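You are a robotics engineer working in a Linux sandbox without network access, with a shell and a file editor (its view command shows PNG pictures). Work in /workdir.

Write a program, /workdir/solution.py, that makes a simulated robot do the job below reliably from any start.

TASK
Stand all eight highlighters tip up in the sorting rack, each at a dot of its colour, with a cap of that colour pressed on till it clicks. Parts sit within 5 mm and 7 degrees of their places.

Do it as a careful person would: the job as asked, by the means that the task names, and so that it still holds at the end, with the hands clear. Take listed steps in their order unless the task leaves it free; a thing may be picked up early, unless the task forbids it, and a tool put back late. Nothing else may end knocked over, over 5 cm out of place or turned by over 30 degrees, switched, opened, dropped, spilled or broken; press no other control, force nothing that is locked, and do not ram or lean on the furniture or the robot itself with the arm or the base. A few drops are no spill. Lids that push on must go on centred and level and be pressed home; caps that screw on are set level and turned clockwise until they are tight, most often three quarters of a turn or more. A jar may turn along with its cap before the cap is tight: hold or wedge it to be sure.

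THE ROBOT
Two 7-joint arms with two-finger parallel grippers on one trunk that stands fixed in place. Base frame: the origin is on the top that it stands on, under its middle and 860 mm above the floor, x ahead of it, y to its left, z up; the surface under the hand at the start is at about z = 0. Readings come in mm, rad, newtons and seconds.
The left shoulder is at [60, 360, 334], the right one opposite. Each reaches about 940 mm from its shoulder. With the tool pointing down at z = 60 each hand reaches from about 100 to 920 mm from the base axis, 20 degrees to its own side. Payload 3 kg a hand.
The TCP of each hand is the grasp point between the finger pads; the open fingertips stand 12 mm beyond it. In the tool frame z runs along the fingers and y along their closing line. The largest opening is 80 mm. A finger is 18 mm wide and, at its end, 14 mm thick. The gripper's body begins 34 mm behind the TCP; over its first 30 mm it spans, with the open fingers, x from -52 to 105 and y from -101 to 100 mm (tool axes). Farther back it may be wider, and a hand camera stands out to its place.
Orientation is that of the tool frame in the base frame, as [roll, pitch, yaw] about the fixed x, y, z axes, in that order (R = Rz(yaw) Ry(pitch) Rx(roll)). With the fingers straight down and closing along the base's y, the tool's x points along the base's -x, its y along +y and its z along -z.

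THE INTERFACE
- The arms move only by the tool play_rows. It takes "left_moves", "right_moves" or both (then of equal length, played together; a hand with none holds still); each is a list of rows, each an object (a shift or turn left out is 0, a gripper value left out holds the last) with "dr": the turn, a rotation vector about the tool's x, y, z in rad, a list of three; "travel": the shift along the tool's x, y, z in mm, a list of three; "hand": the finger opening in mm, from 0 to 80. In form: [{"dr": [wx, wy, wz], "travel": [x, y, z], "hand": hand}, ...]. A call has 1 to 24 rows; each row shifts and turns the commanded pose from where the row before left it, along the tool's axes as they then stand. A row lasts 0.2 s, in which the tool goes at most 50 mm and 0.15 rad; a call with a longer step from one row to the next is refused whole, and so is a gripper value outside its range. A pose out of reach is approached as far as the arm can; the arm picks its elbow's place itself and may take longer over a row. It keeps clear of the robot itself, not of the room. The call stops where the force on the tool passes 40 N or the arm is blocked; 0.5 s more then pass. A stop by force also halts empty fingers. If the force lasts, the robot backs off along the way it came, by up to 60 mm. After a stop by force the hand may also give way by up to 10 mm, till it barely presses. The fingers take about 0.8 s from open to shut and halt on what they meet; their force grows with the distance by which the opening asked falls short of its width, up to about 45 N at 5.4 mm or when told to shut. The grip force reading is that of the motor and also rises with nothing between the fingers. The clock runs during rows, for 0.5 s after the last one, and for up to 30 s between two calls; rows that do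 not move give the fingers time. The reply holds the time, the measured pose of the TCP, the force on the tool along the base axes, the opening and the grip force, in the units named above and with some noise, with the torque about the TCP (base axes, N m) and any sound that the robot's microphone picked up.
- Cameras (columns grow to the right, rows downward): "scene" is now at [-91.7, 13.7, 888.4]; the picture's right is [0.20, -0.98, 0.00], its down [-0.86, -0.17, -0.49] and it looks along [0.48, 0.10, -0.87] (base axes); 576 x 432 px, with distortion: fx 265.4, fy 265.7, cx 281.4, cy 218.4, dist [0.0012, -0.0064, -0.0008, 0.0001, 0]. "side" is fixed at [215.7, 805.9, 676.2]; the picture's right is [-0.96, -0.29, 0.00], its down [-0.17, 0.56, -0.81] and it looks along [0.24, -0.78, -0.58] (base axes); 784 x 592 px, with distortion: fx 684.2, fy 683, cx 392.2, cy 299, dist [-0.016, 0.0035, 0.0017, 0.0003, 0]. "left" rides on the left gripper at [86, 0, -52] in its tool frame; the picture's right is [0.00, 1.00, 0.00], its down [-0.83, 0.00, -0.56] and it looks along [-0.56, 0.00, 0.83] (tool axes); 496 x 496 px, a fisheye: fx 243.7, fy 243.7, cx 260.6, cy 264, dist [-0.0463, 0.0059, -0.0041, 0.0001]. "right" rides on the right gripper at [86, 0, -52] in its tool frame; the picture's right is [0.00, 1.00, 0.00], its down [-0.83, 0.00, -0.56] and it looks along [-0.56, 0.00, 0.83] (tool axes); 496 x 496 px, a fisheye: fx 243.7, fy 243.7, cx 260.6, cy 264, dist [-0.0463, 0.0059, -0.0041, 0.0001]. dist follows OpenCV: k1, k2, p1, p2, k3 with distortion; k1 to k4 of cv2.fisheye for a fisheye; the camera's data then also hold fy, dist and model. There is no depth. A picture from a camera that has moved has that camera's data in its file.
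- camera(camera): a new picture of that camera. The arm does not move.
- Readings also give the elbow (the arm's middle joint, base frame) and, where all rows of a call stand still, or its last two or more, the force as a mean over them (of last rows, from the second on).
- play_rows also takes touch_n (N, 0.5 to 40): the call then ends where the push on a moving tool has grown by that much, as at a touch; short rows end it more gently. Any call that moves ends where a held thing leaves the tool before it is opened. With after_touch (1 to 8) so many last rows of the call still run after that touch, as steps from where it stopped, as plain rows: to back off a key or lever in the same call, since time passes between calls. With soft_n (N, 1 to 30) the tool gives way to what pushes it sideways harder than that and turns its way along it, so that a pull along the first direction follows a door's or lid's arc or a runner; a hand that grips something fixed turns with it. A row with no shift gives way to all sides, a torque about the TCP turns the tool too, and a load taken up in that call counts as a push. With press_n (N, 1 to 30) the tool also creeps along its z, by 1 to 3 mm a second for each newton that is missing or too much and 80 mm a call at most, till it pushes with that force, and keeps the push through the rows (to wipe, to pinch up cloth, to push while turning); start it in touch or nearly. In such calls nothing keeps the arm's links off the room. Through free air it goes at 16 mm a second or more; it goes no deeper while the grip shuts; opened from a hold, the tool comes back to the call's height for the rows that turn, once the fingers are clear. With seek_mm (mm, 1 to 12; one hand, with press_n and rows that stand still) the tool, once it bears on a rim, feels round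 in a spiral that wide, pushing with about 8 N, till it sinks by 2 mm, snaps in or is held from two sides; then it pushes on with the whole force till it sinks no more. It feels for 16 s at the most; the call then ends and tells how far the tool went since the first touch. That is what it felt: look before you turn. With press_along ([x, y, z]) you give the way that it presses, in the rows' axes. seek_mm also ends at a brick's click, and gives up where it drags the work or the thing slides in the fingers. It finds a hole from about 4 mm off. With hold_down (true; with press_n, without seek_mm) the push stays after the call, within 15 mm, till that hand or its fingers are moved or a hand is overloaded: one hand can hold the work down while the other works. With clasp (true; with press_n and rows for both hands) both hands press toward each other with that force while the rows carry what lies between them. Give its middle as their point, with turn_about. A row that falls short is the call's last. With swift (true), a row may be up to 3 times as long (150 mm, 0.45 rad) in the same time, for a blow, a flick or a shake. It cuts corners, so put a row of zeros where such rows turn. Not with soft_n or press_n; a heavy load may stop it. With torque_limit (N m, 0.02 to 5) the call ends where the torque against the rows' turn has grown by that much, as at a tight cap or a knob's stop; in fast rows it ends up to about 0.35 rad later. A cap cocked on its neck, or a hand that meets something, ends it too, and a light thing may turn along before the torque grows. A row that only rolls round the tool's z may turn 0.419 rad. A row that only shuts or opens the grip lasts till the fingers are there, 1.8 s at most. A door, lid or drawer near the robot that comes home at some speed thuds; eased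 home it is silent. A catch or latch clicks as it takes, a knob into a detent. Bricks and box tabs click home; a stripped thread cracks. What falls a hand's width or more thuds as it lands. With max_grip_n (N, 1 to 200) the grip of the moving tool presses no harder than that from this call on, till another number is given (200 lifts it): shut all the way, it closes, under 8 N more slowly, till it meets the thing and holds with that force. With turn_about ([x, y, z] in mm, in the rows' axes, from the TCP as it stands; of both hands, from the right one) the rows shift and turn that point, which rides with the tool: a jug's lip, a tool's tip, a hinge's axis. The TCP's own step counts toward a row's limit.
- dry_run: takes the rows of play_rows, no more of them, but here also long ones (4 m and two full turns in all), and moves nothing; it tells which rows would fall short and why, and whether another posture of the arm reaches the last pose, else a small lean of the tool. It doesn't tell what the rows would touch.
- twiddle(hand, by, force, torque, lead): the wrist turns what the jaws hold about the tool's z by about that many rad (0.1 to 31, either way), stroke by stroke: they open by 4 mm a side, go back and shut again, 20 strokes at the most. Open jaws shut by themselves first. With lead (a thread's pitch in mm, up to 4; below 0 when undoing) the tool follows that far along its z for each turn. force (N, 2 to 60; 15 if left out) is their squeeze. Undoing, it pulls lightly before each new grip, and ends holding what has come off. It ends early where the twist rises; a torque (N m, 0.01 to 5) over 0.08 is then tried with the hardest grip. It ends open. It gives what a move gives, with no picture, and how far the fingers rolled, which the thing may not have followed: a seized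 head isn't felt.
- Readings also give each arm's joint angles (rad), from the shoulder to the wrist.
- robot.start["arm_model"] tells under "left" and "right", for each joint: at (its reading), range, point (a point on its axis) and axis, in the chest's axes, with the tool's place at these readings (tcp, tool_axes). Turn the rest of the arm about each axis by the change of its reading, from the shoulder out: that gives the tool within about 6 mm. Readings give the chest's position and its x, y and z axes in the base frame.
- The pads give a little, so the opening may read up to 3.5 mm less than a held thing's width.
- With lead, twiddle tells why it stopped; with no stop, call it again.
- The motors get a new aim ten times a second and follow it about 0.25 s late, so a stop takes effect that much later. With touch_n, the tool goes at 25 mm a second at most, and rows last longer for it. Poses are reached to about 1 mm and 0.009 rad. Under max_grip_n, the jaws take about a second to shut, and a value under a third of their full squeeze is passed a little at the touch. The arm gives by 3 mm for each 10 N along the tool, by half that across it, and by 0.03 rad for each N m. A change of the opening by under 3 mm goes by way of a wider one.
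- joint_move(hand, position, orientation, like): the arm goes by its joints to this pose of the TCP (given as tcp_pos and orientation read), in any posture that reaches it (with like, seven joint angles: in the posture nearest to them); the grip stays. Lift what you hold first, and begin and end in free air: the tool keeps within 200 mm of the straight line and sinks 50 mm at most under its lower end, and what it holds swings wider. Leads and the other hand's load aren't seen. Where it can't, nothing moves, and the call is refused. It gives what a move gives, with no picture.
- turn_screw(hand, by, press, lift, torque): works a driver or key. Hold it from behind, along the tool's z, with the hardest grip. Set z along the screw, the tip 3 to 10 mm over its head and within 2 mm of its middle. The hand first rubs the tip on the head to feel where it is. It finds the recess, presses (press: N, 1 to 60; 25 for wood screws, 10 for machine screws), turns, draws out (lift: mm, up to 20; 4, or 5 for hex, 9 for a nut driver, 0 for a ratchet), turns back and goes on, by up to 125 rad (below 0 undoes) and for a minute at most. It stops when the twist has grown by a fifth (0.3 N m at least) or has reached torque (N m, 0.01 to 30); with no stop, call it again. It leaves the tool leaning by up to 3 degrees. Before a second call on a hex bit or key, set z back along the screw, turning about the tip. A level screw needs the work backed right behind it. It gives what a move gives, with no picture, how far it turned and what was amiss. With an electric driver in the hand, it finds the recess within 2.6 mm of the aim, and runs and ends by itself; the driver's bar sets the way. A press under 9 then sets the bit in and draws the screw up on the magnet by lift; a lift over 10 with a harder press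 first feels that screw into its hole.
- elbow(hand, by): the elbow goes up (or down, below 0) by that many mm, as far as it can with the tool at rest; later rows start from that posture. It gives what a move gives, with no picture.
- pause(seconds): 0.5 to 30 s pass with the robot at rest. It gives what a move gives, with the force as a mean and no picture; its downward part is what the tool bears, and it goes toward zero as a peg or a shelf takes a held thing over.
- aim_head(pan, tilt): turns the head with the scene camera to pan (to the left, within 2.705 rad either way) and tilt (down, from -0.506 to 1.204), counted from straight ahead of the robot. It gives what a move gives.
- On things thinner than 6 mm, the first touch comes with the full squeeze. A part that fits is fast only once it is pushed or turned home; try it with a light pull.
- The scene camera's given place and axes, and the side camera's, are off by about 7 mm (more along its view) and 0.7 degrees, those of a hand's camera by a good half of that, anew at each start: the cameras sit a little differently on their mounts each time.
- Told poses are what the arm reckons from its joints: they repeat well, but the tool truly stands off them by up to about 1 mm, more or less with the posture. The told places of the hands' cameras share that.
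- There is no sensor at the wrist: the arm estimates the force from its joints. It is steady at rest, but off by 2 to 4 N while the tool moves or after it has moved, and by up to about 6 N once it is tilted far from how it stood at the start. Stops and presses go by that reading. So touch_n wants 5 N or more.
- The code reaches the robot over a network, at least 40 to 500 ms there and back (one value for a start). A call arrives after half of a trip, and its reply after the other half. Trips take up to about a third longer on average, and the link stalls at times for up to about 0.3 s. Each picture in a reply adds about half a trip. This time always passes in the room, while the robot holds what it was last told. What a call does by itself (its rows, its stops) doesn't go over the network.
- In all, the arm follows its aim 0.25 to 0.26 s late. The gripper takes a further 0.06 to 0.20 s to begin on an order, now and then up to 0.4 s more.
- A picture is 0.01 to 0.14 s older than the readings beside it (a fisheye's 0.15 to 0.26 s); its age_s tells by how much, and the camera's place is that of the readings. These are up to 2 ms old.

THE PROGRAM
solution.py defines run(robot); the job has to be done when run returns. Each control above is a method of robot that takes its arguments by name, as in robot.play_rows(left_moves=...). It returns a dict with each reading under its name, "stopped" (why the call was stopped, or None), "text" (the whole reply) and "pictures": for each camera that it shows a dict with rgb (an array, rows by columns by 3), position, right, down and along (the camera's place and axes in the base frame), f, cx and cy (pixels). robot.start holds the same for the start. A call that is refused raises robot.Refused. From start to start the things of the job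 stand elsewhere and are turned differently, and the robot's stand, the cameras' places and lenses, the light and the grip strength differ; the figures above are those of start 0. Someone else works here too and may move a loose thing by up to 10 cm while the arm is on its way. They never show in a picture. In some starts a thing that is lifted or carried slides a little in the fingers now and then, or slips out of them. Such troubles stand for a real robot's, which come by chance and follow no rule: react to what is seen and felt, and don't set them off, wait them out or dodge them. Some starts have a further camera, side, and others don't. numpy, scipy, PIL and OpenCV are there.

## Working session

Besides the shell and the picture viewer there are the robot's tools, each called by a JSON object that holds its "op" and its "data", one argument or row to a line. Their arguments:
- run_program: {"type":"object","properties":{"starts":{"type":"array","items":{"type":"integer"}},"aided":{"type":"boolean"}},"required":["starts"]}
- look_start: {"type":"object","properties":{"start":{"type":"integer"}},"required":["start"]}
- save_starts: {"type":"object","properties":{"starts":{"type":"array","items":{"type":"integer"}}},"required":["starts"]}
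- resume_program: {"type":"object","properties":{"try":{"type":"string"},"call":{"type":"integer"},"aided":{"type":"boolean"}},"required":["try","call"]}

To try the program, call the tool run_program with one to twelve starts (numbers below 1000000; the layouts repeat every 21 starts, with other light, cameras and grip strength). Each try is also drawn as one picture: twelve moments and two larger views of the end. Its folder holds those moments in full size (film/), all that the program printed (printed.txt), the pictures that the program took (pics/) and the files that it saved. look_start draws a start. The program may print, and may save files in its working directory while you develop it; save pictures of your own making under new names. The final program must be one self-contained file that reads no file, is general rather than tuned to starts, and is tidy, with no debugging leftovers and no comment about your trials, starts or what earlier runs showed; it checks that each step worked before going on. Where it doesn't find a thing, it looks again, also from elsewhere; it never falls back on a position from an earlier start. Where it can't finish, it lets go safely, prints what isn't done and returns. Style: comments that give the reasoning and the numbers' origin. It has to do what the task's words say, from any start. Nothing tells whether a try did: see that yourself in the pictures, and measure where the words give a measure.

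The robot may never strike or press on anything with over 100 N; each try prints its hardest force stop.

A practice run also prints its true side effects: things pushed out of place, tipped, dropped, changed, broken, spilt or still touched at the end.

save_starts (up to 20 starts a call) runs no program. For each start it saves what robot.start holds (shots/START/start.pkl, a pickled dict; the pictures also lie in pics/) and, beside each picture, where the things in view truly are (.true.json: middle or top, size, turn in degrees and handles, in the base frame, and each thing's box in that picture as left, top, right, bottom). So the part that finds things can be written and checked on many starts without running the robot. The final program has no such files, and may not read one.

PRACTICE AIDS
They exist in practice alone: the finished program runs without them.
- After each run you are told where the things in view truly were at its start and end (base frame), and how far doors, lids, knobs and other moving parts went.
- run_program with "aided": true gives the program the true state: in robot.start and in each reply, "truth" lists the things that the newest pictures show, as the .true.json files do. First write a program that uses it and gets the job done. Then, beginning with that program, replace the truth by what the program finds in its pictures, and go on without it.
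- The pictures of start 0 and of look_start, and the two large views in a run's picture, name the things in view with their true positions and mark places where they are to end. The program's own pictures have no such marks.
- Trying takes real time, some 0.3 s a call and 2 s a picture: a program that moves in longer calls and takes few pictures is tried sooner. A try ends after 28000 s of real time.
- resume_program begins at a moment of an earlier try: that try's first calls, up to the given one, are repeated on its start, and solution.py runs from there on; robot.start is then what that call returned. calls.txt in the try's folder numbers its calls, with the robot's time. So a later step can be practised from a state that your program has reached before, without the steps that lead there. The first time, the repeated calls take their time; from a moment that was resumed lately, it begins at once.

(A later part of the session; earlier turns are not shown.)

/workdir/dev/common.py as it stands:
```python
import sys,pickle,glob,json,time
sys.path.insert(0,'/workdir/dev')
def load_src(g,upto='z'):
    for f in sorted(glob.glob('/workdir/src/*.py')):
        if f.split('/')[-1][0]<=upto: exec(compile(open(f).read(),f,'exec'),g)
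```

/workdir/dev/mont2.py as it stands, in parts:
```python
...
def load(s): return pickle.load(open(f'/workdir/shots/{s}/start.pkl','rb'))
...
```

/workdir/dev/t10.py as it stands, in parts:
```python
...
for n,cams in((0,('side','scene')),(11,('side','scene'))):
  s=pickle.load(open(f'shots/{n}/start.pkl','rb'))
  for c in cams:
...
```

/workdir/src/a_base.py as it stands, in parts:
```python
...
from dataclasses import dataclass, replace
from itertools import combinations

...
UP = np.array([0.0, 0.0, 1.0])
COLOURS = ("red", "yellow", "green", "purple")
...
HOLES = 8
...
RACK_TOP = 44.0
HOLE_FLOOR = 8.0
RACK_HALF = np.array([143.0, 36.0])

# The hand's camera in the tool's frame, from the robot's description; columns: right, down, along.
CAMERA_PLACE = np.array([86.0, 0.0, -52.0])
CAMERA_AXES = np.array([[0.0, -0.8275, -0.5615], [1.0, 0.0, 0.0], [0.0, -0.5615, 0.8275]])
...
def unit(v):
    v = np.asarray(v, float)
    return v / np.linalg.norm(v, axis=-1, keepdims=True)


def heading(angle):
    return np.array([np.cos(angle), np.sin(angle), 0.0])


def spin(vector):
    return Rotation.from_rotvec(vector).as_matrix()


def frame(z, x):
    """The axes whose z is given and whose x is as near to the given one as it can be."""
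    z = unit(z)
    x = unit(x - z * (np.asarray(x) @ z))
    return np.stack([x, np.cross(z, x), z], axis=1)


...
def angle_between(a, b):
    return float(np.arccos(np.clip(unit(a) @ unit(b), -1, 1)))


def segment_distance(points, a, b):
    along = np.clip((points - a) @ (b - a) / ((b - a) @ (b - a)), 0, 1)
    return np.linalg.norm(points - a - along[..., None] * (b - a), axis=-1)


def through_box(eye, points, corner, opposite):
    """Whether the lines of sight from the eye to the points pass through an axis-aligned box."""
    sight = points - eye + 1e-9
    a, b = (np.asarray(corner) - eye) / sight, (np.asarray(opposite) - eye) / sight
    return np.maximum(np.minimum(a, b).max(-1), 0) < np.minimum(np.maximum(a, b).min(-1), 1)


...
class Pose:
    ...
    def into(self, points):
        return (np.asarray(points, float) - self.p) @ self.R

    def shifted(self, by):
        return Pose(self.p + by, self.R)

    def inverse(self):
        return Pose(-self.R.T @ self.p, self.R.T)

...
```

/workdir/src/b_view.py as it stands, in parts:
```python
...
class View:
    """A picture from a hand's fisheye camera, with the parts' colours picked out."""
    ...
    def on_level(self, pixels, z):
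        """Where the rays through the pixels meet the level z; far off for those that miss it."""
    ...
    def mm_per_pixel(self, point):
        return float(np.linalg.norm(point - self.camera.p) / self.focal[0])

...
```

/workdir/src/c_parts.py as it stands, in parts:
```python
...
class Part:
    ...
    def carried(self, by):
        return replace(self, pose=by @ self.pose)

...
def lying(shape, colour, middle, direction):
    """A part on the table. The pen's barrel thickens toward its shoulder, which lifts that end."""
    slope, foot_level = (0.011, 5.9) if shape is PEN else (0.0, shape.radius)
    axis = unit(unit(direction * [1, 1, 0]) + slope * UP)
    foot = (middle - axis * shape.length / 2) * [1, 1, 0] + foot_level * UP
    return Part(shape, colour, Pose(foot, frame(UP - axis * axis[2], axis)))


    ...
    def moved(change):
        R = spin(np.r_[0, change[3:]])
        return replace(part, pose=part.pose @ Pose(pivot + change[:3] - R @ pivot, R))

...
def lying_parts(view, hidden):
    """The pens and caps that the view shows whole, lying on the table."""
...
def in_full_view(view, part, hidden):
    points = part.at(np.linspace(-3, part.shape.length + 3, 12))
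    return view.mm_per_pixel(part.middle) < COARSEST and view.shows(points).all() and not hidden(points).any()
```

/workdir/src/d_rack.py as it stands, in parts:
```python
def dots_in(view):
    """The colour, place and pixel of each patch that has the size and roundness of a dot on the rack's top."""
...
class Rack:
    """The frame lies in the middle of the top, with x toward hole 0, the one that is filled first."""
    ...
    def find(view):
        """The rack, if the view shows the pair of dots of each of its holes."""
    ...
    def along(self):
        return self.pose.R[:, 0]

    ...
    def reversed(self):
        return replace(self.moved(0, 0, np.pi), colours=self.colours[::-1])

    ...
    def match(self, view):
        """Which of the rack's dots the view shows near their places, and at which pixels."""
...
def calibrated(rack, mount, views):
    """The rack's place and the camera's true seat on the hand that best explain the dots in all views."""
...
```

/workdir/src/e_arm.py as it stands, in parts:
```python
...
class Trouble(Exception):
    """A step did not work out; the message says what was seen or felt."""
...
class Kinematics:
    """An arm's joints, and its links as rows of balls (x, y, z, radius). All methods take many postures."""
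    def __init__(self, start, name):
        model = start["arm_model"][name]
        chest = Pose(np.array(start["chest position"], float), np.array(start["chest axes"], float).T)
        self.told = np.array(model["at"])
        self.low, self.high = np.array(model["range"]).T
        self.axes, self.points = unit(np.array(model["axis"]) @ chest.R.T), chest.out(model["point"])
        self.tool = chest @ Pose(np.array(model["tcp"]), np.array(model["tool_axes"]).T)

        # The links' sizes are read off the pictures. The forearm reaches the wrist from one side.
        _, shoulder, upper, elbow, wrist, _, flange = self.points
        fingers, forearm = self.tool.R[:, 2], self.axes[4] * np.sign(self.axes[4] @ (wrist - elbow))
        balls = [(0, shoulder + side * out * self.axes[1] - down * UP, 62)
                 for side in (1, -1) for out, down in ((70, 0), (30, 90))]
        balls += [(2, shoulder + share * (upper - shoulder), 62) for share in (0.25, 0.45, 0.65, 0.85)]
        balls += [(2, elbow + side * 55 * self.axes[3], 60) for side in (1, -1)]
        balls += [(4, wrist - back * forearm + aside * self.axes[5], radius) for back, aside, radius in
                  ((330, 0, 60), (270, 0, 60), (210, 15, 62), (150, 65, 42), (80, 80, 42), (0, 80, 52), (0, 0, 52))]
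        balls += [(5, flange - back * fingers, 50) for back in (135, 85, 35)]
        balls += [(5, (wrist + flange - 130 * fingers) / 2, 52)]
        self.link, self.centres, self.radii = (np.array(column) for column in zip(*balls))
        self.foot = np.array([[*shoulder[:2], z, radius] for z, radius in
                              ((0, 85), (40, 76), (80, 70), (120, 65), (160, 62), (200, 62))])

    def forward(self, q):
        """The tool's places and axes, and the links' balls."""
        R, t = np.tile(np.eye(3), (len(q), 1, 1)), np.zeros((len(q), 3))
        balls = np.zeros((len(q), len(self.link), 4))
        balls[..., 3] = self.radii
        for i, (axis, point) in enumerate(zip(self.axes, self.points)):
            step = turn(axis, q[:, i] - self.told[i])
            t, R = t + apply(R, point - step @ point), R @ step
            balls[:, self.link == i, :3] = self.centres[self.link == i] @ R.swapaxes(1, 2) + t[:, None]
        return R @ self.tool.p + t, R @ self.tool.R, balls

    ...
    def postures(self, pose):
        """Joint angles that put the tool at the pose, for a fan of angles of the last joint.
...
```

```bash
cd /workdir; sed -i 's/        self.tool = chest @ Pose/        self.told_tool = chest @ Pose/; s/self\.tool\.R/self.told_tool.R/g; s/self\.tool\.p/self.told_tool.p/g' src/e_arm.py
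cat >> src/e_arm.py <<'E'


class Link:
    """The line to the robot. It keeps the latest readings."""

    def __init__(self, robot):
        self.robot, self.now = robot, robot.start

    def call(self, control, **arguments):
        try:
            self.now = getattr(self.robot, control)(**arguments)
        except self.robot.Refused as refusal:
            raise Trouble(f"{control} was refused: {refusal}") from None
        return self.now["stopped"]


class Arm(Kinematics):
    """An arm's readings and its plain moves."""

    def __init__(self, link, name):
        super().__init__(link.now, name)
        self.link, self.name = link, name
        self.mount = Pose(CAMERA_PLACE, frame(CAMERA_AXES[:, 2], CAMERA_AXES[:, 0]))
        self.rest = None  # the posture in which it waits while the other arm works

    @property
    def tool(self):
        R = Rotation.from_euler("xyz", self.link.now[f"{self.name}_orientation"]).as_matrix()
        return Pose(np.array(self.link.now[f"{self.name}_tcp_pos"], float), R)

    @property
    def joints(self):
        return np.array(self.link.now[f"{self.name}_joint angles"], float)

    @property
    def gap(self):
        return self.link.now[f"{self.name}_finger_gap"]

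    def view(self, picture):
        return View(picture, self.tool, self.mount, self.gap)

    def look(self):
        # A fisheye's picture is up to 0.26 s old, so the arm has to have stood still for that long.
        self.link.call("pause", seconds=0.5)
        return self.view(self.link.robot.camera(camera=self.name)["pictures"][self.name])

    def play(self, rows, **options):
        return self.link.call("play_rows", **{f"{self.name}_moves": rows}, **options)

    def set_gap(self, gap):
        if abs(gap - self.gap) > 1:
            self.play([{"hand": float(gap)}, {}])

    def slide(self, *legs, **options):
        """Go straight from pose to pose; each leg is a pose and the mm per row. Returns why it stopped, if it did."""
        rows, at = [], self.tool
        for goal, step in legs:
            turned = Rotation.from_matrix(at.R.T @ goal.R).as_rotvec()
            count = int(max(np.linalg.norm(goal.p - at.p) / step, np.linalg.norm(turned) / 0.1)) + 1
            rows += [{"dr": (turned / count).tolist(),
                      "travel": ((goal.p - at.p) @ at.R @ spin(turned * i / count) / count).tolist()}
                     for i in range(count)]
            at = goal
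        for first in range(0, len(rows), 24):
            stopped = self.play(rows[first:first + 24], **options)
            if stopped:
                return stopped
        return None

    def glide(self, *goals):
        """Go straight through free air."""
        self.expect(self.slide(*((goal, 25) for goal in goals)), goals[-1])

    def swing(self, q):
        """Go to a posture by the joints."""
        p, R, _ = self.forward(q[None])
        stopped = self.link.call("joint_move", hand=self.name, position=p[0].tolist(), like=q.tolist(),
                                 orientation=Rotation.from_matrix(R[0]).as_euler("xyz").tolist())
        self.expect(stopped, Pose(p[0], R[0]))

    def expect(self, stopped, goal):
        off = np.linalg.norm(self.tool.p - goal.p) + 100 * Rotation.from_matrix(self.tool.R.T @ goal.R).magnitude()
        if stopped or off > 6:
            raise Trouble(stopped or f"the {self.name} hand fell short of its aim")
E
sed -i 's/self\.link, self\.centres, self\.radii/self.carrier, self.centres, self.radii/; s/len(self\.link)/len(self.radii)/; s/self\.link == i/self.carrier == i/g' src/e_arm.py
cat > src/f_plan.py <<'E'


# ---------------------------------------------------------------------------------------------- planning

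def hand_boxes(gap, held=None):
    """The hand, and what it holds, as boxes in the tool's frame: from its description and by touch."""
    boxes = [((-24, -102, -46), (24, 102, -34)), ((-33, -102, -103), (33, 102, -45)),
             ((-52, -25, -103), (0, 25, -45)), ((0, -25, -103), (105, 25, -38))]
    for side in (1, -1):
        boxes += [((-9, side * gap / 2, -10), (9, side * (gap / 2 + 14.5), 12.6)),
                  ((-11, side * gap / 2, -34), (11, side * (gap / 2 + 28), -10))]
    if held is not None:
        skin = held.pose.out(held.shape.skin)
        boxes.append((skin.min(0), skin.max(0)))
    return np.sort(np.array(boxes, float), axis=1)


def lowest(p, R, boxes):
    """For each of the tool's poses, the level of the lowest corner of the boxes."""
    up = R[:, None, 2]
    return p[:, 2] + np.minimum(up * boxes[:, 0], up * boxes[:, 1]).sum(-1).min(-1)


def box_room(p, R, boxes, balls):
    """For each of the tool's poses, the least distance between the boxes and the balls."""
    centres = ((balls[..., :3] - p[:, None]) @ R)[:, :, None]
    outside = np.maximum(np.maximum(boxes[:, 0] - centres, centres - boxes[:, 1]), 0)
    return (np.linalg.norm(outside, axis=-1).min(-1) - balls[..., 3]).min(-1, initial=np.inf)


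def ball_room(moving, balls):
    """For each posture, the least distance between its balls and the others."""
    apart = np.linalg.norm(moving[:, :, None, :3] - balls[..., None, :, :3], axis=-1)
    return (apart - moving[:, :, None, 3] - balls[..., None, :, 3]).min((1, 2))


def balls_between(a, b, radius, spacing):
    centres = np.linspace(a, b, int(np.linalg.norm(np.subtract(b, a)) / spacing) + 2)
    return np.c_[centres, np.full(len(centres), radius)]


def stacked(poses):
    return np.array([pose.p for pose in poses]), np.array([pose.R for pose in poses])


class Planner:
    """Finds postures and ways for one arm among tall things, which its links must mind, and low ones."""

    def __init__(self, arm, tall, low):
        self.arm, self.tall, self.things = arm, tall, np.vstack([tall, low, arm.foot + [0, 0, 0, 6]])

    def link_room(self, p, R, balls, boxes):
        shoulder, wrist = balls[:, :6], balls[:, -8:]
        return np.min([ball_room(balls, self.tall), ball_room(wrist, self.arm.foot), ball_room(wrist, shoulder),
                       box_room(p, R, boxes, shoulder),
                       (balls[..., 2] - balls[..., 3]).min(1) - RACK_TOP,
                       balls[..., 0].min(1) + 160], axis=0)  # nothing is known of the room behind the robot

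    def rated_postures(self, pose, boxes):
        """The usable postures for a pose, each with a cost: for little slack in a joint, little room, a low
        elbow and a twisted shoulder."""
        q = self.arm.postures(pose)
        slack = np.minimum(q - self.arm.low, self.arm.high - q).min(1)
        bent = q[:, 3] > 0.65  # the elbow is straight at 0.47
        q, slack = q[bent & (slack > 0.12)], slack[bent & (slack > 0.12)]
        p, R, balls = self.arm.forward(q)
        room = self.link_room(p, R, balls, boxes)
        cost = (3 * np.maximum(0.6 - slack, 0) + np.maximum(50 - room, 0) / 40
                + (660 - balls[:, 8:10, 2].mean(1)) / 250 + 0.1 * np.abs(q[:, [0, 2]]).sum(1))
        return q[room > 10], cost[room > 10]

    def posture(self, poses, boxes):
        """The best posture for the first pose from which the arm can go straight on through the others, and
        its cost, which is infinite if there is none."""
        p, R = stacked(poses)
        between = np.linspace(p[:-1], p[1:], 4).reshape(-1, 3) if len(p) > 1 else p
        if box_room(between, np.tile(R[0], (len(between), 1, 1)), boxes, self.things).min() <= 0:
            return None, np.inf
        first, cost = self.rated_postures(poses[0], boxes)
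        last = first
        for pose in poses[1:]:
            q, further = self.rated_postures(pose, boxes)
            if len(q) == 0 or len(first) == 0:
                return None, np.inf
            change = np.linalg.norm(last[:, None] - q, axis=-1)
            last = q[change.argmin(1)]
            cost = np.where(change.min(1) < 0.9, np.maximum(cost, further[change.argmin(1)]), np.inf)
        if len(first) == 0:
            return None, np.inf
        cost = cost + 0.08 * np.linalg.norm(first - self.arm.joints, axis=1)
        return first[cost.argmin()], cost.min()

    def free(self, a, b, boxes):
        """Whether the joints can turn evenly from one posture to another."""
        p, R, balls = self.arm.forward(np.linspace(a, b, int(np.abs(b - a).max() / 0.05) + 2))
        # joint_move takes this way only if the tool keeps within 200 mm of the line and sinks 50 mm at most.
        if segment_distance(p, p[0], p[-1] + 1e-6).max() > 180 or p[:, 2].min() < min(p[0, 2], p[-1, 2]) - 40:
            return False
        room = np.min([self.link_room(p, R, balls, boxes), box_room(p, R, boxes, self.things),
                       lowest(p, R, boxes) - 25], axis=0)
        # The way has to keep 25 mm clear, except that it may begin and end closer to things.
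        way = np.r_[0, np.cumsum(np.linalg.norm(np.diff(p, axis=0), axis=1))]
        wanted = np.minimum(room[0] + 0.1 * way, room[-1] + 0.1 * (way[-1] - way))
        return bool(np.all(room >= np.minimum(wanted - 3, 25)))

    def route(self, goal, boxes, chance, direct=True):
        """The postures to go through: the goal alone if that way is free, else by a random one between."""
        here = self.arm.joints
        if direct and self.free(here, goal, boxes):
            return [goal]
        for spread in np.linspace(0.15, 0.9, 400):
            via = here + (goal - here) * chance.uniform(0.1, 0.9) + chance.normal(0, spread, 7)
            via = np.clip(via, self.arm.low + 0.2, self.arm.high - 0.2)
            if via[3] > 0.7 and self.roomy(via, boxes) and self.free(here, via, boxes) and self.free(via, goal, boxes):
                return [via, goal]
        raise Trouble(f"no free way was found for the {self.arm.name} arm")

    def roomy(self, q, boxes):
        p, R, balls = self.arm.forward(q[None])
        return min(self.link_room(p, R, balls, boxes), box_room(p, R, boxes, self.things),
                   lowest(p, R, boxes) - RACK_TOP) > 30


@dataclass(frozen=True, eq=False)
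class Grip:
    """A way to take a lying part from above."""
    part: Part
    height: float  # where, over the part's foot
    lean: float  # toward the camera's side; at the rack this lifts the hand's body over the rack's top
    backward: bool  # the camera is at the part's foot: no use at the rack, but good for moving the part
    gap: float

    @property
    def tool(self):
        ahead = unit(self.part.axis * [1, 1, 0]) * (-1 if self.backward else 1)
        R = frame(-np.cos(self.lean) * UP - np.sin(self.lean) * ahead, ahead)
        point = self.part.at(self.height)
        level = 0.8 + 12.6 * np.cos(self.lean) + 9 * abs(np.sin(self.lean))  # the fingertips just clear the table
        return Pose(point - R[:, 2] * (level - point[2]) / np.cos(self.lean), R)

    @property
    def hover(self):
        """From here the camera sees the whole part over the fingers."""
        return self.tool.shifted(80 * UP)

    @property
    def held(self):
        return self.part.carried(self.tool.inverse())


def grips_on(part, for_rack):
    """The grips worth trying, the best first, each with what it is worse by."""
    if for_rack:
        # The pads are 18 mm wide: on a pen they end just under its shoulder, as high as they can.
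        heights = (85,) if part.shape is PEN else (26, 18)
        stances = [(0.17, False), (0.3, False), (0.04, False)]
    else:
        heights = (64, 85, 42, 20) if part.shape is PEN else (24, 12, 36)
        stances = [(lean, backward) for lean in (0.0, 0.3, -0.25) for backward in (False, True)]
    # The fingers pass with 5 mm or, where it is tight, 2.5 mm to spare; a cap's clip stands out by 4 mm.
    width = 2 * part.shape.radius + (0 if part.shape is PEN else 8)
    return [(Grip(part, height, lean, backward, width + 2 * spare), 0.15 * (i + j + k))
            for i, height in enumerate(heights) for j, (lean, backward) in enumerate(stances)
            for k, spare in enumerate((5.0, 2.5))]


@dataclass(frozen=True, eq=False)
class Approach:
    """A way to bring a held part upright to a hole: the hand points along ahead and first waits to one side."""
    held: Part
    hole: np.ndarray
    ahead: np.ndarray
    side: int

    def tool(self, level, aside=0.0):
        """The tool's pose that has the part's foot over the hole at this level."""
        foot = self.hole * [1, 1, 0] + level * UP + aside
        return Pose(foot, frame(-self.ahead, UP)) @ self.held.pose.inverse()

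    @property
    def seat(self):
        return HOLE_FLOOR if self.held.shape is PEN else CAP_SEAT

    @property
    def entry(self):
        """The level at which the part's foot is 6 mm over the rack or over the nib."""
        return 6 + (RACK_TOP if self.held.shape is PEN else HOLE_FLOOR + PEN.length)

    @property
    def wait(self):
        """From here the camera sees the hole past the held part and over the fingers, and the part against
        the bare table."""
        aside = 55 * self.side * np.cross(UP, self.ahead) - 100 * self.ahead
        return self.tool(self.entry + (35 if self.held.shape is PEN else 5), aside)
E
python - <<'E'
s=open('/workdir/src/a_base.py').read()
s=s.replace("HOLE_FLOOR = 8.0\n","HOLE_FLOOR = 8.0\nCAP_SEAT = 104.0  # the level of a cap's mouth once it has clicked onto a standing pen\n")
open('/workdir/src/a_base.py','w').write(s)
E
cat > dev/t11.py <<'E'
from common import *
load_src(globals(),'f')
np.set_printoptions(suppress=True,precision=1,linewidth=170)
class R: pass
out={}
for n in range(21):
    r=R();r.start=s=pickle.load(open(f'shots/{n}/start.pkl','rb'));L=Link(r);res=[]
    for h in('left','right'):
        a=Arm(L,h);v=a.view(s['pictures'][h]);k=Rack.find(v)
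        res.append((len(dots_in(v)),None if k is None else (k.pose.p[:2],round(np.degrees(np.arctan2(k.along[1],k.along[0]))),''.join(c[0] for c in k.colours))))
        if k is not None: out[n]=(k.pose.p,k.pose.R,k.colours)
    print(n,res)
pickle.dump(out,open('dev/racks.pkl','wb'))
E
python dev/t11.py
```

```text
0 [(0, None), (16, (array([ 483.8, -158.2]), -90, 'pyrgygpr'))]
1 [(0, None), (14, None)]
2 [(0, None), (16, (array([ 475.9, -101.6]), -90, 'pyrgygpr'))]
3 [(0, None), (16, (array([ 484.5, -151.2]), -90, 'pyrgygpr'))]
4 [(0, None), (16, (array([ 482.9, -203.1]), -90, 'pyrgygpr'))]
5 [(0, None), (16, (array([ 478.4, -103. ]), -90, 'pyrgygpr'))]
6 [(0, None), (16, (array([ 424.5, -104.7]), -90, 'pyrgygpr'))]
7 [(0, None), (16, (array([ 472.5, -155.3]), -90, 'pyrgygpr'))]
8 [(0, None), (16, (array([480.9, -98.8]), -90, 'pyrgygpr'))]
9 [(0, None), (16, (array([ 484.1, -147.1]), -90, 'pyrgygpr'))]
10 [(0, None), (16, (array([ 427.5, -101.1]), -90, 'pyrgygpr'))]
11 [(3, None), (12, None)]
12 [(0, None), (12, None)]
13 [(0, None), (13, None)]
14 [(0, None), (16, (array([ 478., -105.]), -90, 'pyrgygpr'))]
15 [(0, None), (16, (array([ 478.9, -149.4]), -90, 'pyrgygpr'))]
16 [(0, None), (16, (array([ 483.1, -146.3]), -90, 'pyrgygpr'))]
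17 [(0, None), (16, (array([ 483.4, -147.8]), -90, 'pyrgygpr'))]
18 [(0, None), (13, None)]
19 [(0, None), (16, (array([ 478.6, -102.3]), -90, 'pyrgygpr'))]
20 [(0, None), (12, None)]
```

```bash
cd /workdir; cat > src/g_job.py <<'E'


# ----------------------------------------------------------------------------------------------- the job

class Job:
    def __init__(self, robot):
        self.link = Link(robot)
        self.arms = [Arm(self.link, "right"), Arm(self.link, "left")]
        self.arm = self.arms[0]  # the one at work; the other rests
        self.chance = np.random.default_rng(0)
        self.rack = None
        self.parts = []  # those known to lie on the table
        self.places = []  # where parts have lain, so that the table is known to be there
        self.placed = []  # (hole, shape) of all that is in the rack
        self.held = None  # in the tool's frame

        # The scene camera's pole leans back from a foot at the base's origin, and it is aimed at the work.
        scene = robot.start["pictures"]["scene"]
        eye, along = np.array(scene["position"]), np.array(scene["along"])
        self.middle = eye - along * eye[2] / along[2]
        self.pole = np.vstack([balls_between([0, 0, 0], [0, 0, 105], 60, 35), balls_between([0, 0, 140], eye, 38, 35)])

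    # ---- what is where

    def other(self, arm):
        return self.arms[arm is self.arms[0]]

    def planner(self, arm, other_joints=None):
        """A planner for the arm, with the other one at rest unless its joints are given."""
        other = self.other(arm)
        p, R, balls = other.forward((other.rest if other_joints is None else other_joints)[None])
        hand = Pose(p[0], R[0]).out([(0, -60, -55), (0, 60, -55), (0, 0, -35), (60, 0, -70)])
        tall = [self.pole, other.foot, balls[0], np.c_[hand, np.full(4, 65)]]
        low = np.zeros((0, 4))
        if self.rack is not None:
            for hole in {hole for hole, _ in self.placed}:
                tall.append(balls_between(self.rack.hole(hole) + 10 * UP, self.rack.hole(hole) + 100 * UP, 14, 15))
            grid = np.meshgrid(*(np.linspace(-half, half, int(half / 6)) for half in RACK_HALF), [0, -36])
            low = self.rack.pose.out(np.stack(grid, -1).reshape(-1, 3))
            low = np.c_[low, np.full(len(low), 2.5)]
        return Planner(arm, np.vstack(tall), low)

    def crowding(self, grip):
        """By how many mm the fingers would come closer than 2 mm to another lying part."""
        balls = [balls_between(part.at(5), part.at(part.shape.length - 5), 7 if part.shape is PEN else 9, 6)
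                 for part in self.parts if part is not grip.part]
        room = box_room(*stacked([grip.tool]), hand_boxes(grip.gap), np.vstack(balls + [np.zeros((0, 4))]))
        return max(2 - room[0], 0)

    def behind_rack(self, view):
        """A test of which points the rack, or what stands in it, hides in this view."""
        def hidden(points):
            if self.rack is None:
                return np.zeros(points.shape[:-1], bool)
            eye, points = self.rack.pose.into(view.camera.p), self.rack.pose.into(points)
            covered = through_box(eye, points, np.r_[-RACK_HALF + 2, -36], np.r_[RACK_HALF - 2, 1])
            for hole, _ in self.placed:
                foot = self.rack.pose.into(self.rack.hole(hole))
                covered |= through_box(eye, points, foot - [11, 11, 0], foot + [11, 11, 112])
            return covered
        return hidden

    def note(self, view):
        """Bring the rack and the list of lying parts up to date. Returns the parts seen in this view."""
        self.rack = self.rack or Rack.find(view)
        hidden = self.behind_rack(view)
        seen, kept = lying_parts(view, hidden), []
        for old in self.parts:
            new = next((part for part in seen if (part.shape, part.colour) == (old.shape, old.colour)
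                        and np.linalg.norm(part.middle - old.middle) < 14), None)
            grain = view.mm_per_pixel(old.middle)
            if new is None and in_full_view(view, old, hidden) and grain < 1.1:
                # It may touch another part of its colour, and then makes no patch of its own.
                new, share = fit(view, old, ON_TABLE, old.shape.length / 2, hidden)
                if share > 0.6:
                    seen.append(replace(new, grain=grain))
            elif new is None:
                kept.append(old)
            elif grain > max(old.grain, 1.0) and np.linalg.norm(new.middle - old.middle) < 7:
                seen.remove(new)
                kept.append(old)
        self.parts = kept + seen
        self.places += [part.middle for part in seen
                        if all(np.linalg.norm(part.middle - place) > 20 for place in self.places)]
        return seen

    def known(self, shape, colour):
        return [part for part in self.parts if (part.shape, part.colour) == (shape, colour)]

    def missing(self, shape, colour):
        """Whether fewer parts of this kind are known to lie about than the rack still needs."""
        needed = [hole for hole in range(HOLES) if self.rack.colours[hole] == colour and (hole, shape) not in self.placed]
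        return len(self.known(shape, colour)) < len(needed)

    # ---- getting about

    def travel(self, arm, q):
        """Take the arm to a posture."""
        planner, boxes = self.planner(arm, self.other(arm).joints), hand_boxes(arm.gap, self.held)
        for direct in (True, False, False):
            began = arm.joints
            try:
                for via in planner.route(q, boxes, self.chance, direct):
                    arm.swing(via)
                return
            except Trouble as trouble:
                # A refusal moves nothing, and another way may be taken; a stop is for the caller to judge.
                if "refused" not in str(trouble):
                    raise
        raise Trouble(f"the {arm.name} arm could not get to its next place")

    def use(self, arm):
        """Make this the arm at work."""
        other = self.other(arm)
        if np.abs(other.joints - other.rest).max() > 0.3:
            self.travel(other, other.rest)
        self.arm = arm

    def viewpoint(self, arm, target, distance, tilt, yaws):
        """The best posture, and its cost, in which the arm's camera looks down on the target."""
        planner, options = self.planner(arm), []
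        for yaw in yaws:
            along = -np.cos(tilt) * UP - np.sin(tilt) * heading(yaw)
            camera = Pose(target - distance * along, frame(along, np.cross(heading(yaw), UP) * -1))
            options.append(planner.posture([camera @ arm.mount.inverse()], hand_boxes(80)))
        return min(options, key=lambda option: option[1])

    def search(self, done, near):
        """Look over the table, outward from a place, till done() holds. The second round looks aslant.

        From 300 mm a picture is sharp enough for about 230 mm around, hence the spacing of the spots.
        """
        spots = [np.array([x, y, 0.0]) for x in (170, 390, 610) for y in np.arange(-550, 551, 220)]
        for tilt in (0.0, 0.45):
            left = [near * [1, 1, 0]] + sorted(spots, key=lambda spot: np.linalg.norm(spot - near))
            for spot in left:
                if done():
                    return
                for arm in (self.arm, self.other(self.arm)):
                    q, cost = self.viewpoint(arm, spot, 300, tilt, np.arange(8) * np.pi / 4)
                    if np.isfinite(cost):
                        try:
                            self.use(arm)
                            arm.set_gap(80)
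                            self.travel(arm, q)
                            self.note(arm.look())
                        except Trouble as trouble:
                            print(f"While searching: {trouble}")
                        break

    # ---- getting ready

    def prepare(self):
        for arm in self.arms:
            # High up and out to its own side, a hand is out of the other's way.
            pose = Pose(np.array([450.0, 500.0 * np.sign(arm.points[1][1]), 520.0]), frame(-UP, -heading(0)))
            arm.rest = self.planner(arm, self.other(arm).joints).posture([pose], hand_boxes(80))[0]
            self.rack = self.rack or Rack.find(arm.view(self.link.now["pictures"][arm.name]))
        self.search(lambda: self.rack is not None, self.middle)
        if self.rack is None:
            raise Trouble("the rack was not found")
        self.parts = []
        for arm in self.arms:
            self.calibrate(arm)
        self.search(lambda: not any(self.missing(shape, colour) for shape in (PEN, CAP) for colour in COLOURS),
                    self.middle)
        # The end that is filled last is the one toward the parts, so that they are gone before it is.
        if self.parts and (np.mean([part.middle for part in self.parts], 0) - self.rack.pose.p) @ self.rack.along > 0:
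            self.rack = self.rack.reversed()

    def calibrate(self, arm):
        """Find the camera's true seat from pictures of the rack, taken from differing sides and slants."""
        self.use(arm)
        views, first = [], np.arctan2(*arm.tool.R[1::-1, 0])
        for turned, tilt in ((0, 0.05), (1.0, 0.6), (2.0, 0.1), (-1.0, 0.1), (-2.0, 0.6), (0, 0.7), (3.1, 0.3)):
            q, cost = self.viewpoint(arm, self.rack.pose.p, 210, tilt, first + turned + np.array([0, 0.3, -0.3]))
            if len(views) < 4 and cost < 3:
                self.travel(arm, q)
                view = arm.look()
                if len(self.rack.match(view)[0]) >= 8:
                    views.append(view)
        if len(views) < 2:
            raise Trouble(f"the {arm.name} camera could not see the rack's dots")
        self.rack, arm.mount = calibrated(self.rack, arm.mount, views)

    # ---- fetching a part

    def approaches(self, arm, hole, held):
        """The possible approaches to a hole, along the row or aslant, each with its posture and cost."""
        planner, boxes = self.planner(arm), hand_boxes(RELEASE[held.shape])
        if held.shape is CAP:
            planner = self.planner_without(arm, hole)
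        for slant in (0, 0.35, -0.35, 0.7, -0.7):
            for side in (1, -1):
                way = Approach(held, self.rack.hole(hole), spin(slant * UP) @ self.rack.along, side)
                q, cost = planner.posture([way.wait, way.tool(way.entry), way.tool(way.seat)], boxes)
                if np.isfinite(cost):
                    yield way, q, cost + 0.5 * abs(slant)

    def planner_without(self, arm, hole):
        placed = self.placed
        self.placed = [item for item in placed if item[0] != hole]
        planner = self.planner(arm)
        self.placed = placed
        return planner

    def best_grip(self, arm, part, hole):
        """The arm's best grip on a part, with its posture and cost: for that hole, or with none, to move it."""
        planner = self.planner(arm)
        grips = [(grip, worse + 0.4 * self.crowding(grip)) for grip, worse in grips_on(part, hole is not None)]
        best = None, None, np.inf
        for grip, worse in sorted(grips, key=lambda option: option[1]):
            if worse < min(best[2] - 0.6, 3.0):
                q, cost = planner.posture([grip.hover, grip.tool], hand_boxes(grip.gap))
                if cost + worse < best[2] and (hole is None or any(self.approaches(arm, hole, grip.held))):
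                    best = grip, q, cost + worse
        return best

    def choose(self, parts, hole):
        """Which of the parts to take, with which arm, grip and posture; None if none can be taken."""
        options = []
        for arm in (self.arm, self.other(self.arm)):
            for part in parts:
                grip, q, cost = self.best_grip(arm, part, hole)
                # A part close to the rack goes first, before standing pens are in the hand's way there.
                away = segment_distance(part.middle, self.rack.hole(0), self.rack.hole(HOLES - 1))
                options.append((cost + min(away, 200) / 100 + (arm is not self.arm), arm, grip, q))
            if min(option[0] for option in options) < 3.6:
                break
        best = min(options, key=lambda option: option[0])
        return best[1:] if np.isfinite(best[0]) else None

    def fetch(self, hole, shape):
        """Take a part for the hole. One that lies badly for that is only moved to a better place."""
        colour = self.rack.colours[hole]
        self.search(lambda: self.known(shape, colour), self.middle)
        parts = self.known(shape, colour)
        if not parts:
            raise Trouble(f"no {colour} {shape.name} was found")
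        choice = self.choose(parts, hole)
        if choice is not None:
            self.pick(*choice)
            return
        choice = self.choose(parts, None)
        if choice is None:
            self.parts = [part for part in self.parts if part not in parts]
            raise Trouble(f"no {colour} {shape.name} lies where a hand can take it")
        self.pick(*choice)
        self.lay_down(hole)

    def pick(self, arm, grip, q):
        self.use(arm)
        arm.set_gap(grip.gap)
        self.travel(arm, q)
        old = grip.part
        seen = self.note(arm.look())
        part = next((part for part in seen if (part.shape, part.colour) == (old.shape, old.colour)
                     and np.linalg.norm(part.middle - old.middle) < 14 and part.axis @ old.axis > 0.96), None)
        if part is None:
            self.parts = [part for part in self.parts if part is not old]
            self.search(lambda: not self.missing(old.shape, old.colour), old.middle)
            raise Trouble(f"the {old} is not as it was seen before")
        grip = replace(grip, part=part)
        if self.crowding(grip) > 6.5:
            raise Trouble(f"there is no room for the fingers beside the {part}")

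        # The last 25 mm, where a finger could land on a neighbour, are gone by touch.
        arm.glide(grip.tool.shifted(25 * UP))
        arm.slide((grip.tool.shifted(22 * UP), 3), (grip.tool, 3), touch_n=6)
        if arm.tool.p[2] > grip.tool.p[2] + 2.5:
            raise Trouble(f"the fingers met something on their way down to the {part}")
        arm.play([{"hand": 0.0}, {}])
        self.parts.remove(part)
        self.held = part.carried(arm.tool.inverse())
        # The pads have turned the part into their plane and, but for a cap's clip, into their middle.
        middle = self.held.at(grip.height) * [1, 0, 1]
        axis = unit(self.held.axis * [1, 0, 1])
        self.held = replace(self.held, pose=Pose(middle - grip.height * axis, frame(np.cross(axis, np.cross([0, 0, -1], axis)) * 1, axis)))
        self.feel_grip()
        arm.glide(arm.tool.shifted(80 * UP))
        self.measure_held(arm.look())

    def feel_grip(self):
        """The pads read up to 3.5 mm less than a part's width, which is 16 to 20 for a cap with its clip."""
        if self.held is not None and self.arm.gap < 6:
            lost, self.held = self.held, None
            raise Lost(lost)

    def measure_held(self, view):
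        """See how the part sits in the fingers. If it is not near where it was, it may have slid or swung."""
        self.feel_grip()
        held = self.held
        pivot = float(np.clip(-held.pose.p @ held.axis, 0, held.shape.length))
        spread = (4, 2, 2, 0.06, 0.012)
        best, share = fit(view, held.carried(view.tool), spread, pivot)
        if share < 0.5:
            for slid, swung in product((0, -10, 10, -20, 20, -35, 35), (0, -0.25, 0.25, -0.6, 0.6)):
                R = spin([0, swung, 0])
                guess = held.pose @ Pose([pivot, 0, 0] - R @ [pivot - slid, 0, 0], R)
                part, better = fit(view, replace(held, pose=view.tool @ guess), (8, 2, 3, 0.15, 0.012), pivot - slid)
                if better > share + 0.08:
                    best, share = part, better
        if share < 0.3:
            raise Trouble(f"the {held} cannot be made out in the fingers")
        self.held = best.carried(view.tool.inverse())

    def lay_down(self, hole):
        """Lay the held part on a free piece of table, so that it can be taken from there for the hole."""
        arm, held = self.arm, self.held
        planner, boxes = self.planner(arm), hand_boxes(RELEASE[held.shape])
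        centre = np.mean(self.places, 0)
        options = []
        for place, angle in product(self.places + [centre], np.arange(8) * np.pi / 4):
            part = lying(held.shape, held.colour, place, heading(angle))
            line = part.at(np.linspace(0, part.shape.length, 9))
            room = min([segment_distance(line, self.rack.hole(0), self.rack.hole(HOLES - 1)).min() - 80]
                       + [segment_distance(line, other.at(0), other.at(other.shape.length)).min() for other in self.parts])
            tool = part.pose @ held.pose.inverse()
            turned = Rotation.from_matrix(tool.R.T @ arm.tool.R).magnitude()
            if room > 24:
                options.append((np.linalg.norm(place - centre) / 10 + 3 * turned - min(room, 50), part, tool))
        for _, part, tool in sorted(options, key=lambda option: option[0]):
            tool = tool.shifted(max(0.8 - lowest(*stacked([tool]), boxes)[0], 0.3) * UP)
            q, cost = planner.posture([tool.shifted(80 * UP), tool], boxes)
            if cost < 3 and any(self.best_grip(taker, part, hole)[2] < 3 for taker in (arm, self.other(arm))):
                self.travel(arm, q)
                self.feel_grip()
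                arm.glide(tool.shifted(20 * UP))
                arm.slide((tool, 3), touch_n=6)
                self.let_go()
                arm.glide(arm.tool.shifted(80 * UP))
                self.parts.append(replace(part, grain=COARSEST))
                self.note(arm.look())
                return
        raise Trouble(f"no free place was found for the {held}")

    def let_go(self):
        self.arm.play([{"hand": RELEASE[self.held.shape]}, {}])
        self.held = None

    # ---- at the rack

    def sight_rack(self, view, hole):
        """Shift the rack to where this view has its dots: the arm's own errors change with its posture."""
        numbers, pixels = self.rack.match(view)
        if len(numbers) < 2:
            raise Trouble("the rack's dots are not where they were")
        dots = self.rack.dots()[numbers]
        weights = 1 / (60 + np.linalg.norm(dots - self.rack.hole(hole), axis=1)) ** 2
        shift = np.average(view.on_level(pixels, RACK_TOP) - dots, axis=0, weights=weights)
        self.rack = self.rack.moved(*shift[:2])

    def sight_standing(self, view, hole, shape):
        """The pen that stands in the hole, or the cap on it, as this view shows it."""
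        foot = self.rack.hole(hole) * [1, 1, 0] + (HOLE_FLOOR if shape is PEN else CAP_SEAT) * UP
        guess = Part(shape, self.rack.colours[hole], Pose(foot, frame(-self.rack.along, UP)))
        spread = (1, 1, 1, 0.03, 0.03) if shape is PEN else (3, 2, 2, 0.03, 0.03)
        part, share = fit(view, guess, spread, 0, lambda points: points[..., 2] < RACK_TOP + 4)
        if share < 0.4 or np.linalg.norm(part.middle - guess.middle) > 8:
            raise Trouble(f"no {guess} is seen standing in its place")
        return part

    def place(self, hole):
        """Stand the held pen in the hole, or press the held cap onto the pen there."""
        arm, shape = self.arm, self.held.shape
        way, q, cost = min(self.approaches(arm, hole, self.held), key=lambda option: option[2], default=(0, 0, np.inf))
        if not np.isfinite(cost):
            self.lay_down(hole)
            raise Trouble("it could not be brought to the rack as it sat in the fingers")
        self.travel(arm, q)
        view = arm.look()
        self.measure_held(view)
        self.sight_rack(view, hole)
        wait, way = way.wait, replace(way, held=self.held, hole=self.rack.hole(hole))
        if shape is PEN:
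            self.push_in(way)
        else:
            self.press_on(way, self.sight_standing(view, hole, PEN))
        self.let_go()
        self.placed.append((hole, shape))
        arm.glide(arm.tool.shifted(4 * UP - 30 * way.ahead), wait)
        try:
            self.sight_standing(arm.look(), hole, shape)
        except Trouble:
            self.placed.remove((hole, shape))
            raise

    def foot_level(self):
        self.feel_grip()
        return self.held.carried(self.arm.tool).pose.p[2]

    def press_down(self, force, **options):
        self.arm.play([{}] * 4, press_n=force, press_along=(-UP @ self.arm.tool.R).tolist(), **options)

    def push_in(self, way):
        """A stop takes 0.25 s, so the rows are short where the pen may meet the rim or the floor."""
        self.arm.glide(way.tool(way.entry))
        self.arm.slide((way.tool(way.entry - 1), 2), (way.tool(RACK_TOP - 5), 1.7), (way.tool(HOLE_FLOOR + 4), 4.5),
                       (way.tool(HOLE_FLOOR), 1.5), touch_n=6)
        if self.foot_level() > RACK_TOP - 6:
            self.press_down(8, seek_mm=4)
        if RACK_TOP - 6 >= self.foot_level() > HOLE_FLOOR + 6:
            self.press_down(8, soft_n=3)
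        if self.foot_level() > HOLE_FLOOR + 14:
            raise Trouble("the pen did not go into its hole")

    def press_on(self, way, pen):
        """The cap follows the pen's axis from the nib down; the cone of the pen's neck centres it."""
        def over(level):
            return way.tool(level, (pen.at(PEN.length) - way.hole) * [1, 1, 0] * (level - RACK_TOP) / 93)

        self.arm.glide(over(way.entry))
        self.arm.slide((over(way.entry - 1), 2), (over(way.entry - 14), 2), (over(CAP_SEAT + 5), 4),
                       (over(CAP_SEAT - 3), 1.3), touch_n=6)
        for force in (14, 22, 30):
            if "snap" in self.link.now.get("heard", ""):
                return
            if self.foot_level() > CAP_SEAT + 12:
                raise Trouble("the cap did not go over the nib")
            self.press_down(force)
        if "snap" not in self.link.now.get("heard", ""):
            raise Trouble("the cap did not click")

    # ---- the whole

    def back_off(self):
        """Straight up is free from wherever the hand goes low."""
        tool = self.arm.tool
        if tool.p[2] < 185:
            self.arm.slide((tool.shifted(min(190 - tool.p[2], 90) * UP), 12))

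    def fill(self, hole, shape):
        """Get the pen, or the cap, of one hole into place; whether that succeeded."""
        failures = 0
        for _ in range(12):
            try:
                if self.held is None:
                    failures = 0
                    self.fetch(hole, shape)
                elif failures >= 2:
                    self.lay_down(hole)
                else:
                    self.place(hole)
                    return True
            except Trouble as trouble:
                print(f"Hole {hole + 1}, {shape.name}: {trouble}")
                failures += 1
                where = self.arm.tool.p
                if self.held is not None and self.arm.gap < 6:
                    self.held = None
                if self.held is None and self.arm.gap < 6:
                    self.arm.set_gap(20)
                self.back_off()
                if self.held is None:
                    self.search(lambda: not self.missing(shape, self.rack.colours[hole]), where)
        return False


class Lost(Trouble):
    def __init__(self, part):
        super().__init__(f"the {part} is not in the fingers")


RELEASE = {PEN: 24.0, CAP: 30.0}


def run(robot):
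    job = Job(robot)
    job.prepare()
    for hole in range(HOLES):
        if job.fill(hole, PEN):
            job.fill(hole, CAP)
    job.use(job.other(job.arm))
    print("placed", len(job.placed))
E
sed -i 's/from itertools import combinations/from itertools import combinations, product/' src/a_base.py
cat > dev/study.py <<'E'
from common import *
load_src(globals())
np.set_printoptions(suppress=True,precision=2,linewidth=170)
def truth(n):
    T=json.load(open(f'shots/{n}/pics/000_scene.true.json'));T=T if isinstance(T,list) else T['things'];out=[]
    for i,t in enumerate(T):
        d=heading(np.radians(t['yaw']-(0 if i in(0,2,4) else 90)))
        out.append(lying(PEN if i<8 else CAP,['purple','yellow','red','green','yellow','green','purple','red'][i%8],np.array(t['centre'])+(1.9*np.cross(UP,d) if i>=8 else 0),d))
    return out
RACKS={1:(480,-100),11:(470,-75),12:(480,-150),13:(430,-100),18:(480,-150),20:(480,-100)}
RK=pickle.load(open('dev/racks.pkl','rb'))
class Mock:
    class Refused(Exception): pass
    def __init__(s,n): s.start=pickle.load(open(f'shots/{n}/start.pkl','rb'));s.now=dict(s.start);s.K={h:Kinematics(s.start,h) for h in('left','right')};s.jm=0
    def set(s,h,q):
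        p,R,_=s.K[h].forward(np.array([q]));s.now[h+'_joint angles']=list(q);s.now[h+'_tcp_pos']=p[0];s.now[h+'_orientation']=Rotation.from_matrix(R[0]).as_euler('xyz');return s.now
    def joint_move(s,hand,position,orientation,like): s.jm+=1;return s.set(hand,like)
def setup(n):
    m=Mock(n);j=Job(m)
    for arm in j.arms:
        pose = Pose(np.array([450.0, 500.0 * np.sign(arm.points[1][1]), 520.0]), frame(-UP, -heading(0)))
        arm.rest = j.planner(arm, j.other(arm).joints).posture([pose], hand_boxes(80))[0]
    c=RK[n][0][:2] if n in RK else RACKS[n]
    j.rack=Rack(Pose(np.array([*c,44.]),frame(UP,heading(-np.pi/4 if n==11 else -np.pi/2))),tuple({'p':'purple','y':'yellow','r':'red','g':'green'}[k] for k in 'pyrgygpr'))
    j.parts=truth(n);j.places=[p.middle for p in j.parts];j.use(j.arms[0]);j.use(j.arms[1]);return m,j
if __name__=='__main__':
  for n in eval(sys.argv[1]):
    m,j=setup(n);t0=time.time();line=[]
    for hole in range(8):
        for shape in(PEN,CAP):
            parts=j.known(shape,j.rack.colours[hole]);ch=j.choose(parts,hole);tag=''
            if ch is None:
                ch=j.choose(parts,None);tag='RELAY'
                if ch is None: line.append(f'{hole}{shape.name[0]}:FAIL{[p.middle[:2].round() for p in parts]}');j.parts.remove(parts[0]);j.placed.append((hole,shape));continue
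            arm,g,q=ch;m.jm=0;cr=j.crowding(g);c=j.best_grip(arm,g.part,None if tag else hole)[2]
            try:
                j.use(arm);m.jm=0;j.travel(arm,q);j.parts.remove(g.part);c2=0;sl=0
                if not tag:
                    j.held=g.held;way,q2,c2=min(j.approaches(arm,hole,j.held),key=lambda o:o[2]);j.travel(arm,q2);sl=np.degrees(angle_between(way.ahead,j.rack.along))
            except Trouble as e: tag+=str(e)
            j.held=None;j.placed.append((hole,shape))
            line.append(f"{hole}{shape.name[0]}{arm.name[0].upper()}{c:.1f}/{c2:.1f}"+(f" cr{cr:.0f}" if cr>.5 else '')+(f" l{g.lean}" if g.lean!=.17 else '')+(f" s{sl:.0f}" if sl>1 else '')+(f" jm{m.jm}" if m.jm>2 else '')+tag)
    print(n,f'{time.time()-t0:.0f}s',' | '.join(line),flush=True)
E
timeout 550 python dev/study.py "[0,11,13]"
```

```text
0 7s 0pL1.0/1.7 jm4 | 0cL1.1/0.9 jm4 | 1pL0.6/1.6 jm4 | 1cL1.0/1.0 jm4 | 2pL0.9/1.6 jm4 | 2cL1.4/0.9 jm3 | 3pL1.6/1.5 jm4 | 3cL0.9/0.8 jm4 | 4pL1.7/1.1 l0.3 jm4 | 4cL1.3/0.7 jm3 | 5pR1.3/1.7 cr1 s20 jm4 | 5cR0.7/1.0 s20 jm4 | 6pR0.7/0.0 l0.0RELAY | 6cR0.7/1.0 s20 jm3 | 7pR1.0/1.9 s40 jm4 | 7cR1.9/1.1 s20 jm4
11 11s 0pR1.7/1.0 l0.3 jm4 | 0cR1.1/1.0 l0.04 jm4 | 1pL0.8/1.9 s40 jm4 | 1cL0.9/1.2 s40 jm4 | 2pL1.8/1.4 l0.3 s40 jm4 | 2cL3.8/1.1 cr3 s40 jm4 | 3pL0.8/1.8 s40 jm4 | 3cL0.8/1.1 s40 jm4 | 4pL2.6/1.8 s40 jm3 | 4cL2.2/1.3 l0.04 s40 jm4 | 5pR1.9/1.5 jm4 | 5cR2.9/1.1 l0.04 jm4 | 6pR1.6/0.0 l0.0RELAY | 6cR1.8/0.9 l0.3 jm4 | 7pR1.7/1.6 l0.3no free way was found for the right arm | 7cR1.3/0.0 l0.0RELAY
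13 9s 0pL1.0/1.5 jm3 | 0cL1.6/0.8 jm4 | 1pL0.9/1.5 jm4 | 1cL1.4/0.8 l0.3 | 2pL1.3/1.4 jm3 | 2cL2.0/0.9 jm3 | 3pL1.8/1.5 jm4 | 3cL1.4/0.7 jm4 | 4pR0.7/1.6 jm4 | 4cR2.0/1.0 s20 jm4 | 5pR1.0/1.2 l0.3 jm4 | 5cR0.8/1.0 s20 jm4 | 6pR0.9/1.9 s40 jm4 | 6cR1.0/1.1 s40 jm4 | 7pR2.7/2.0 s40 jm4 | 7cR3.5/0.0 l0.3RELAY
```

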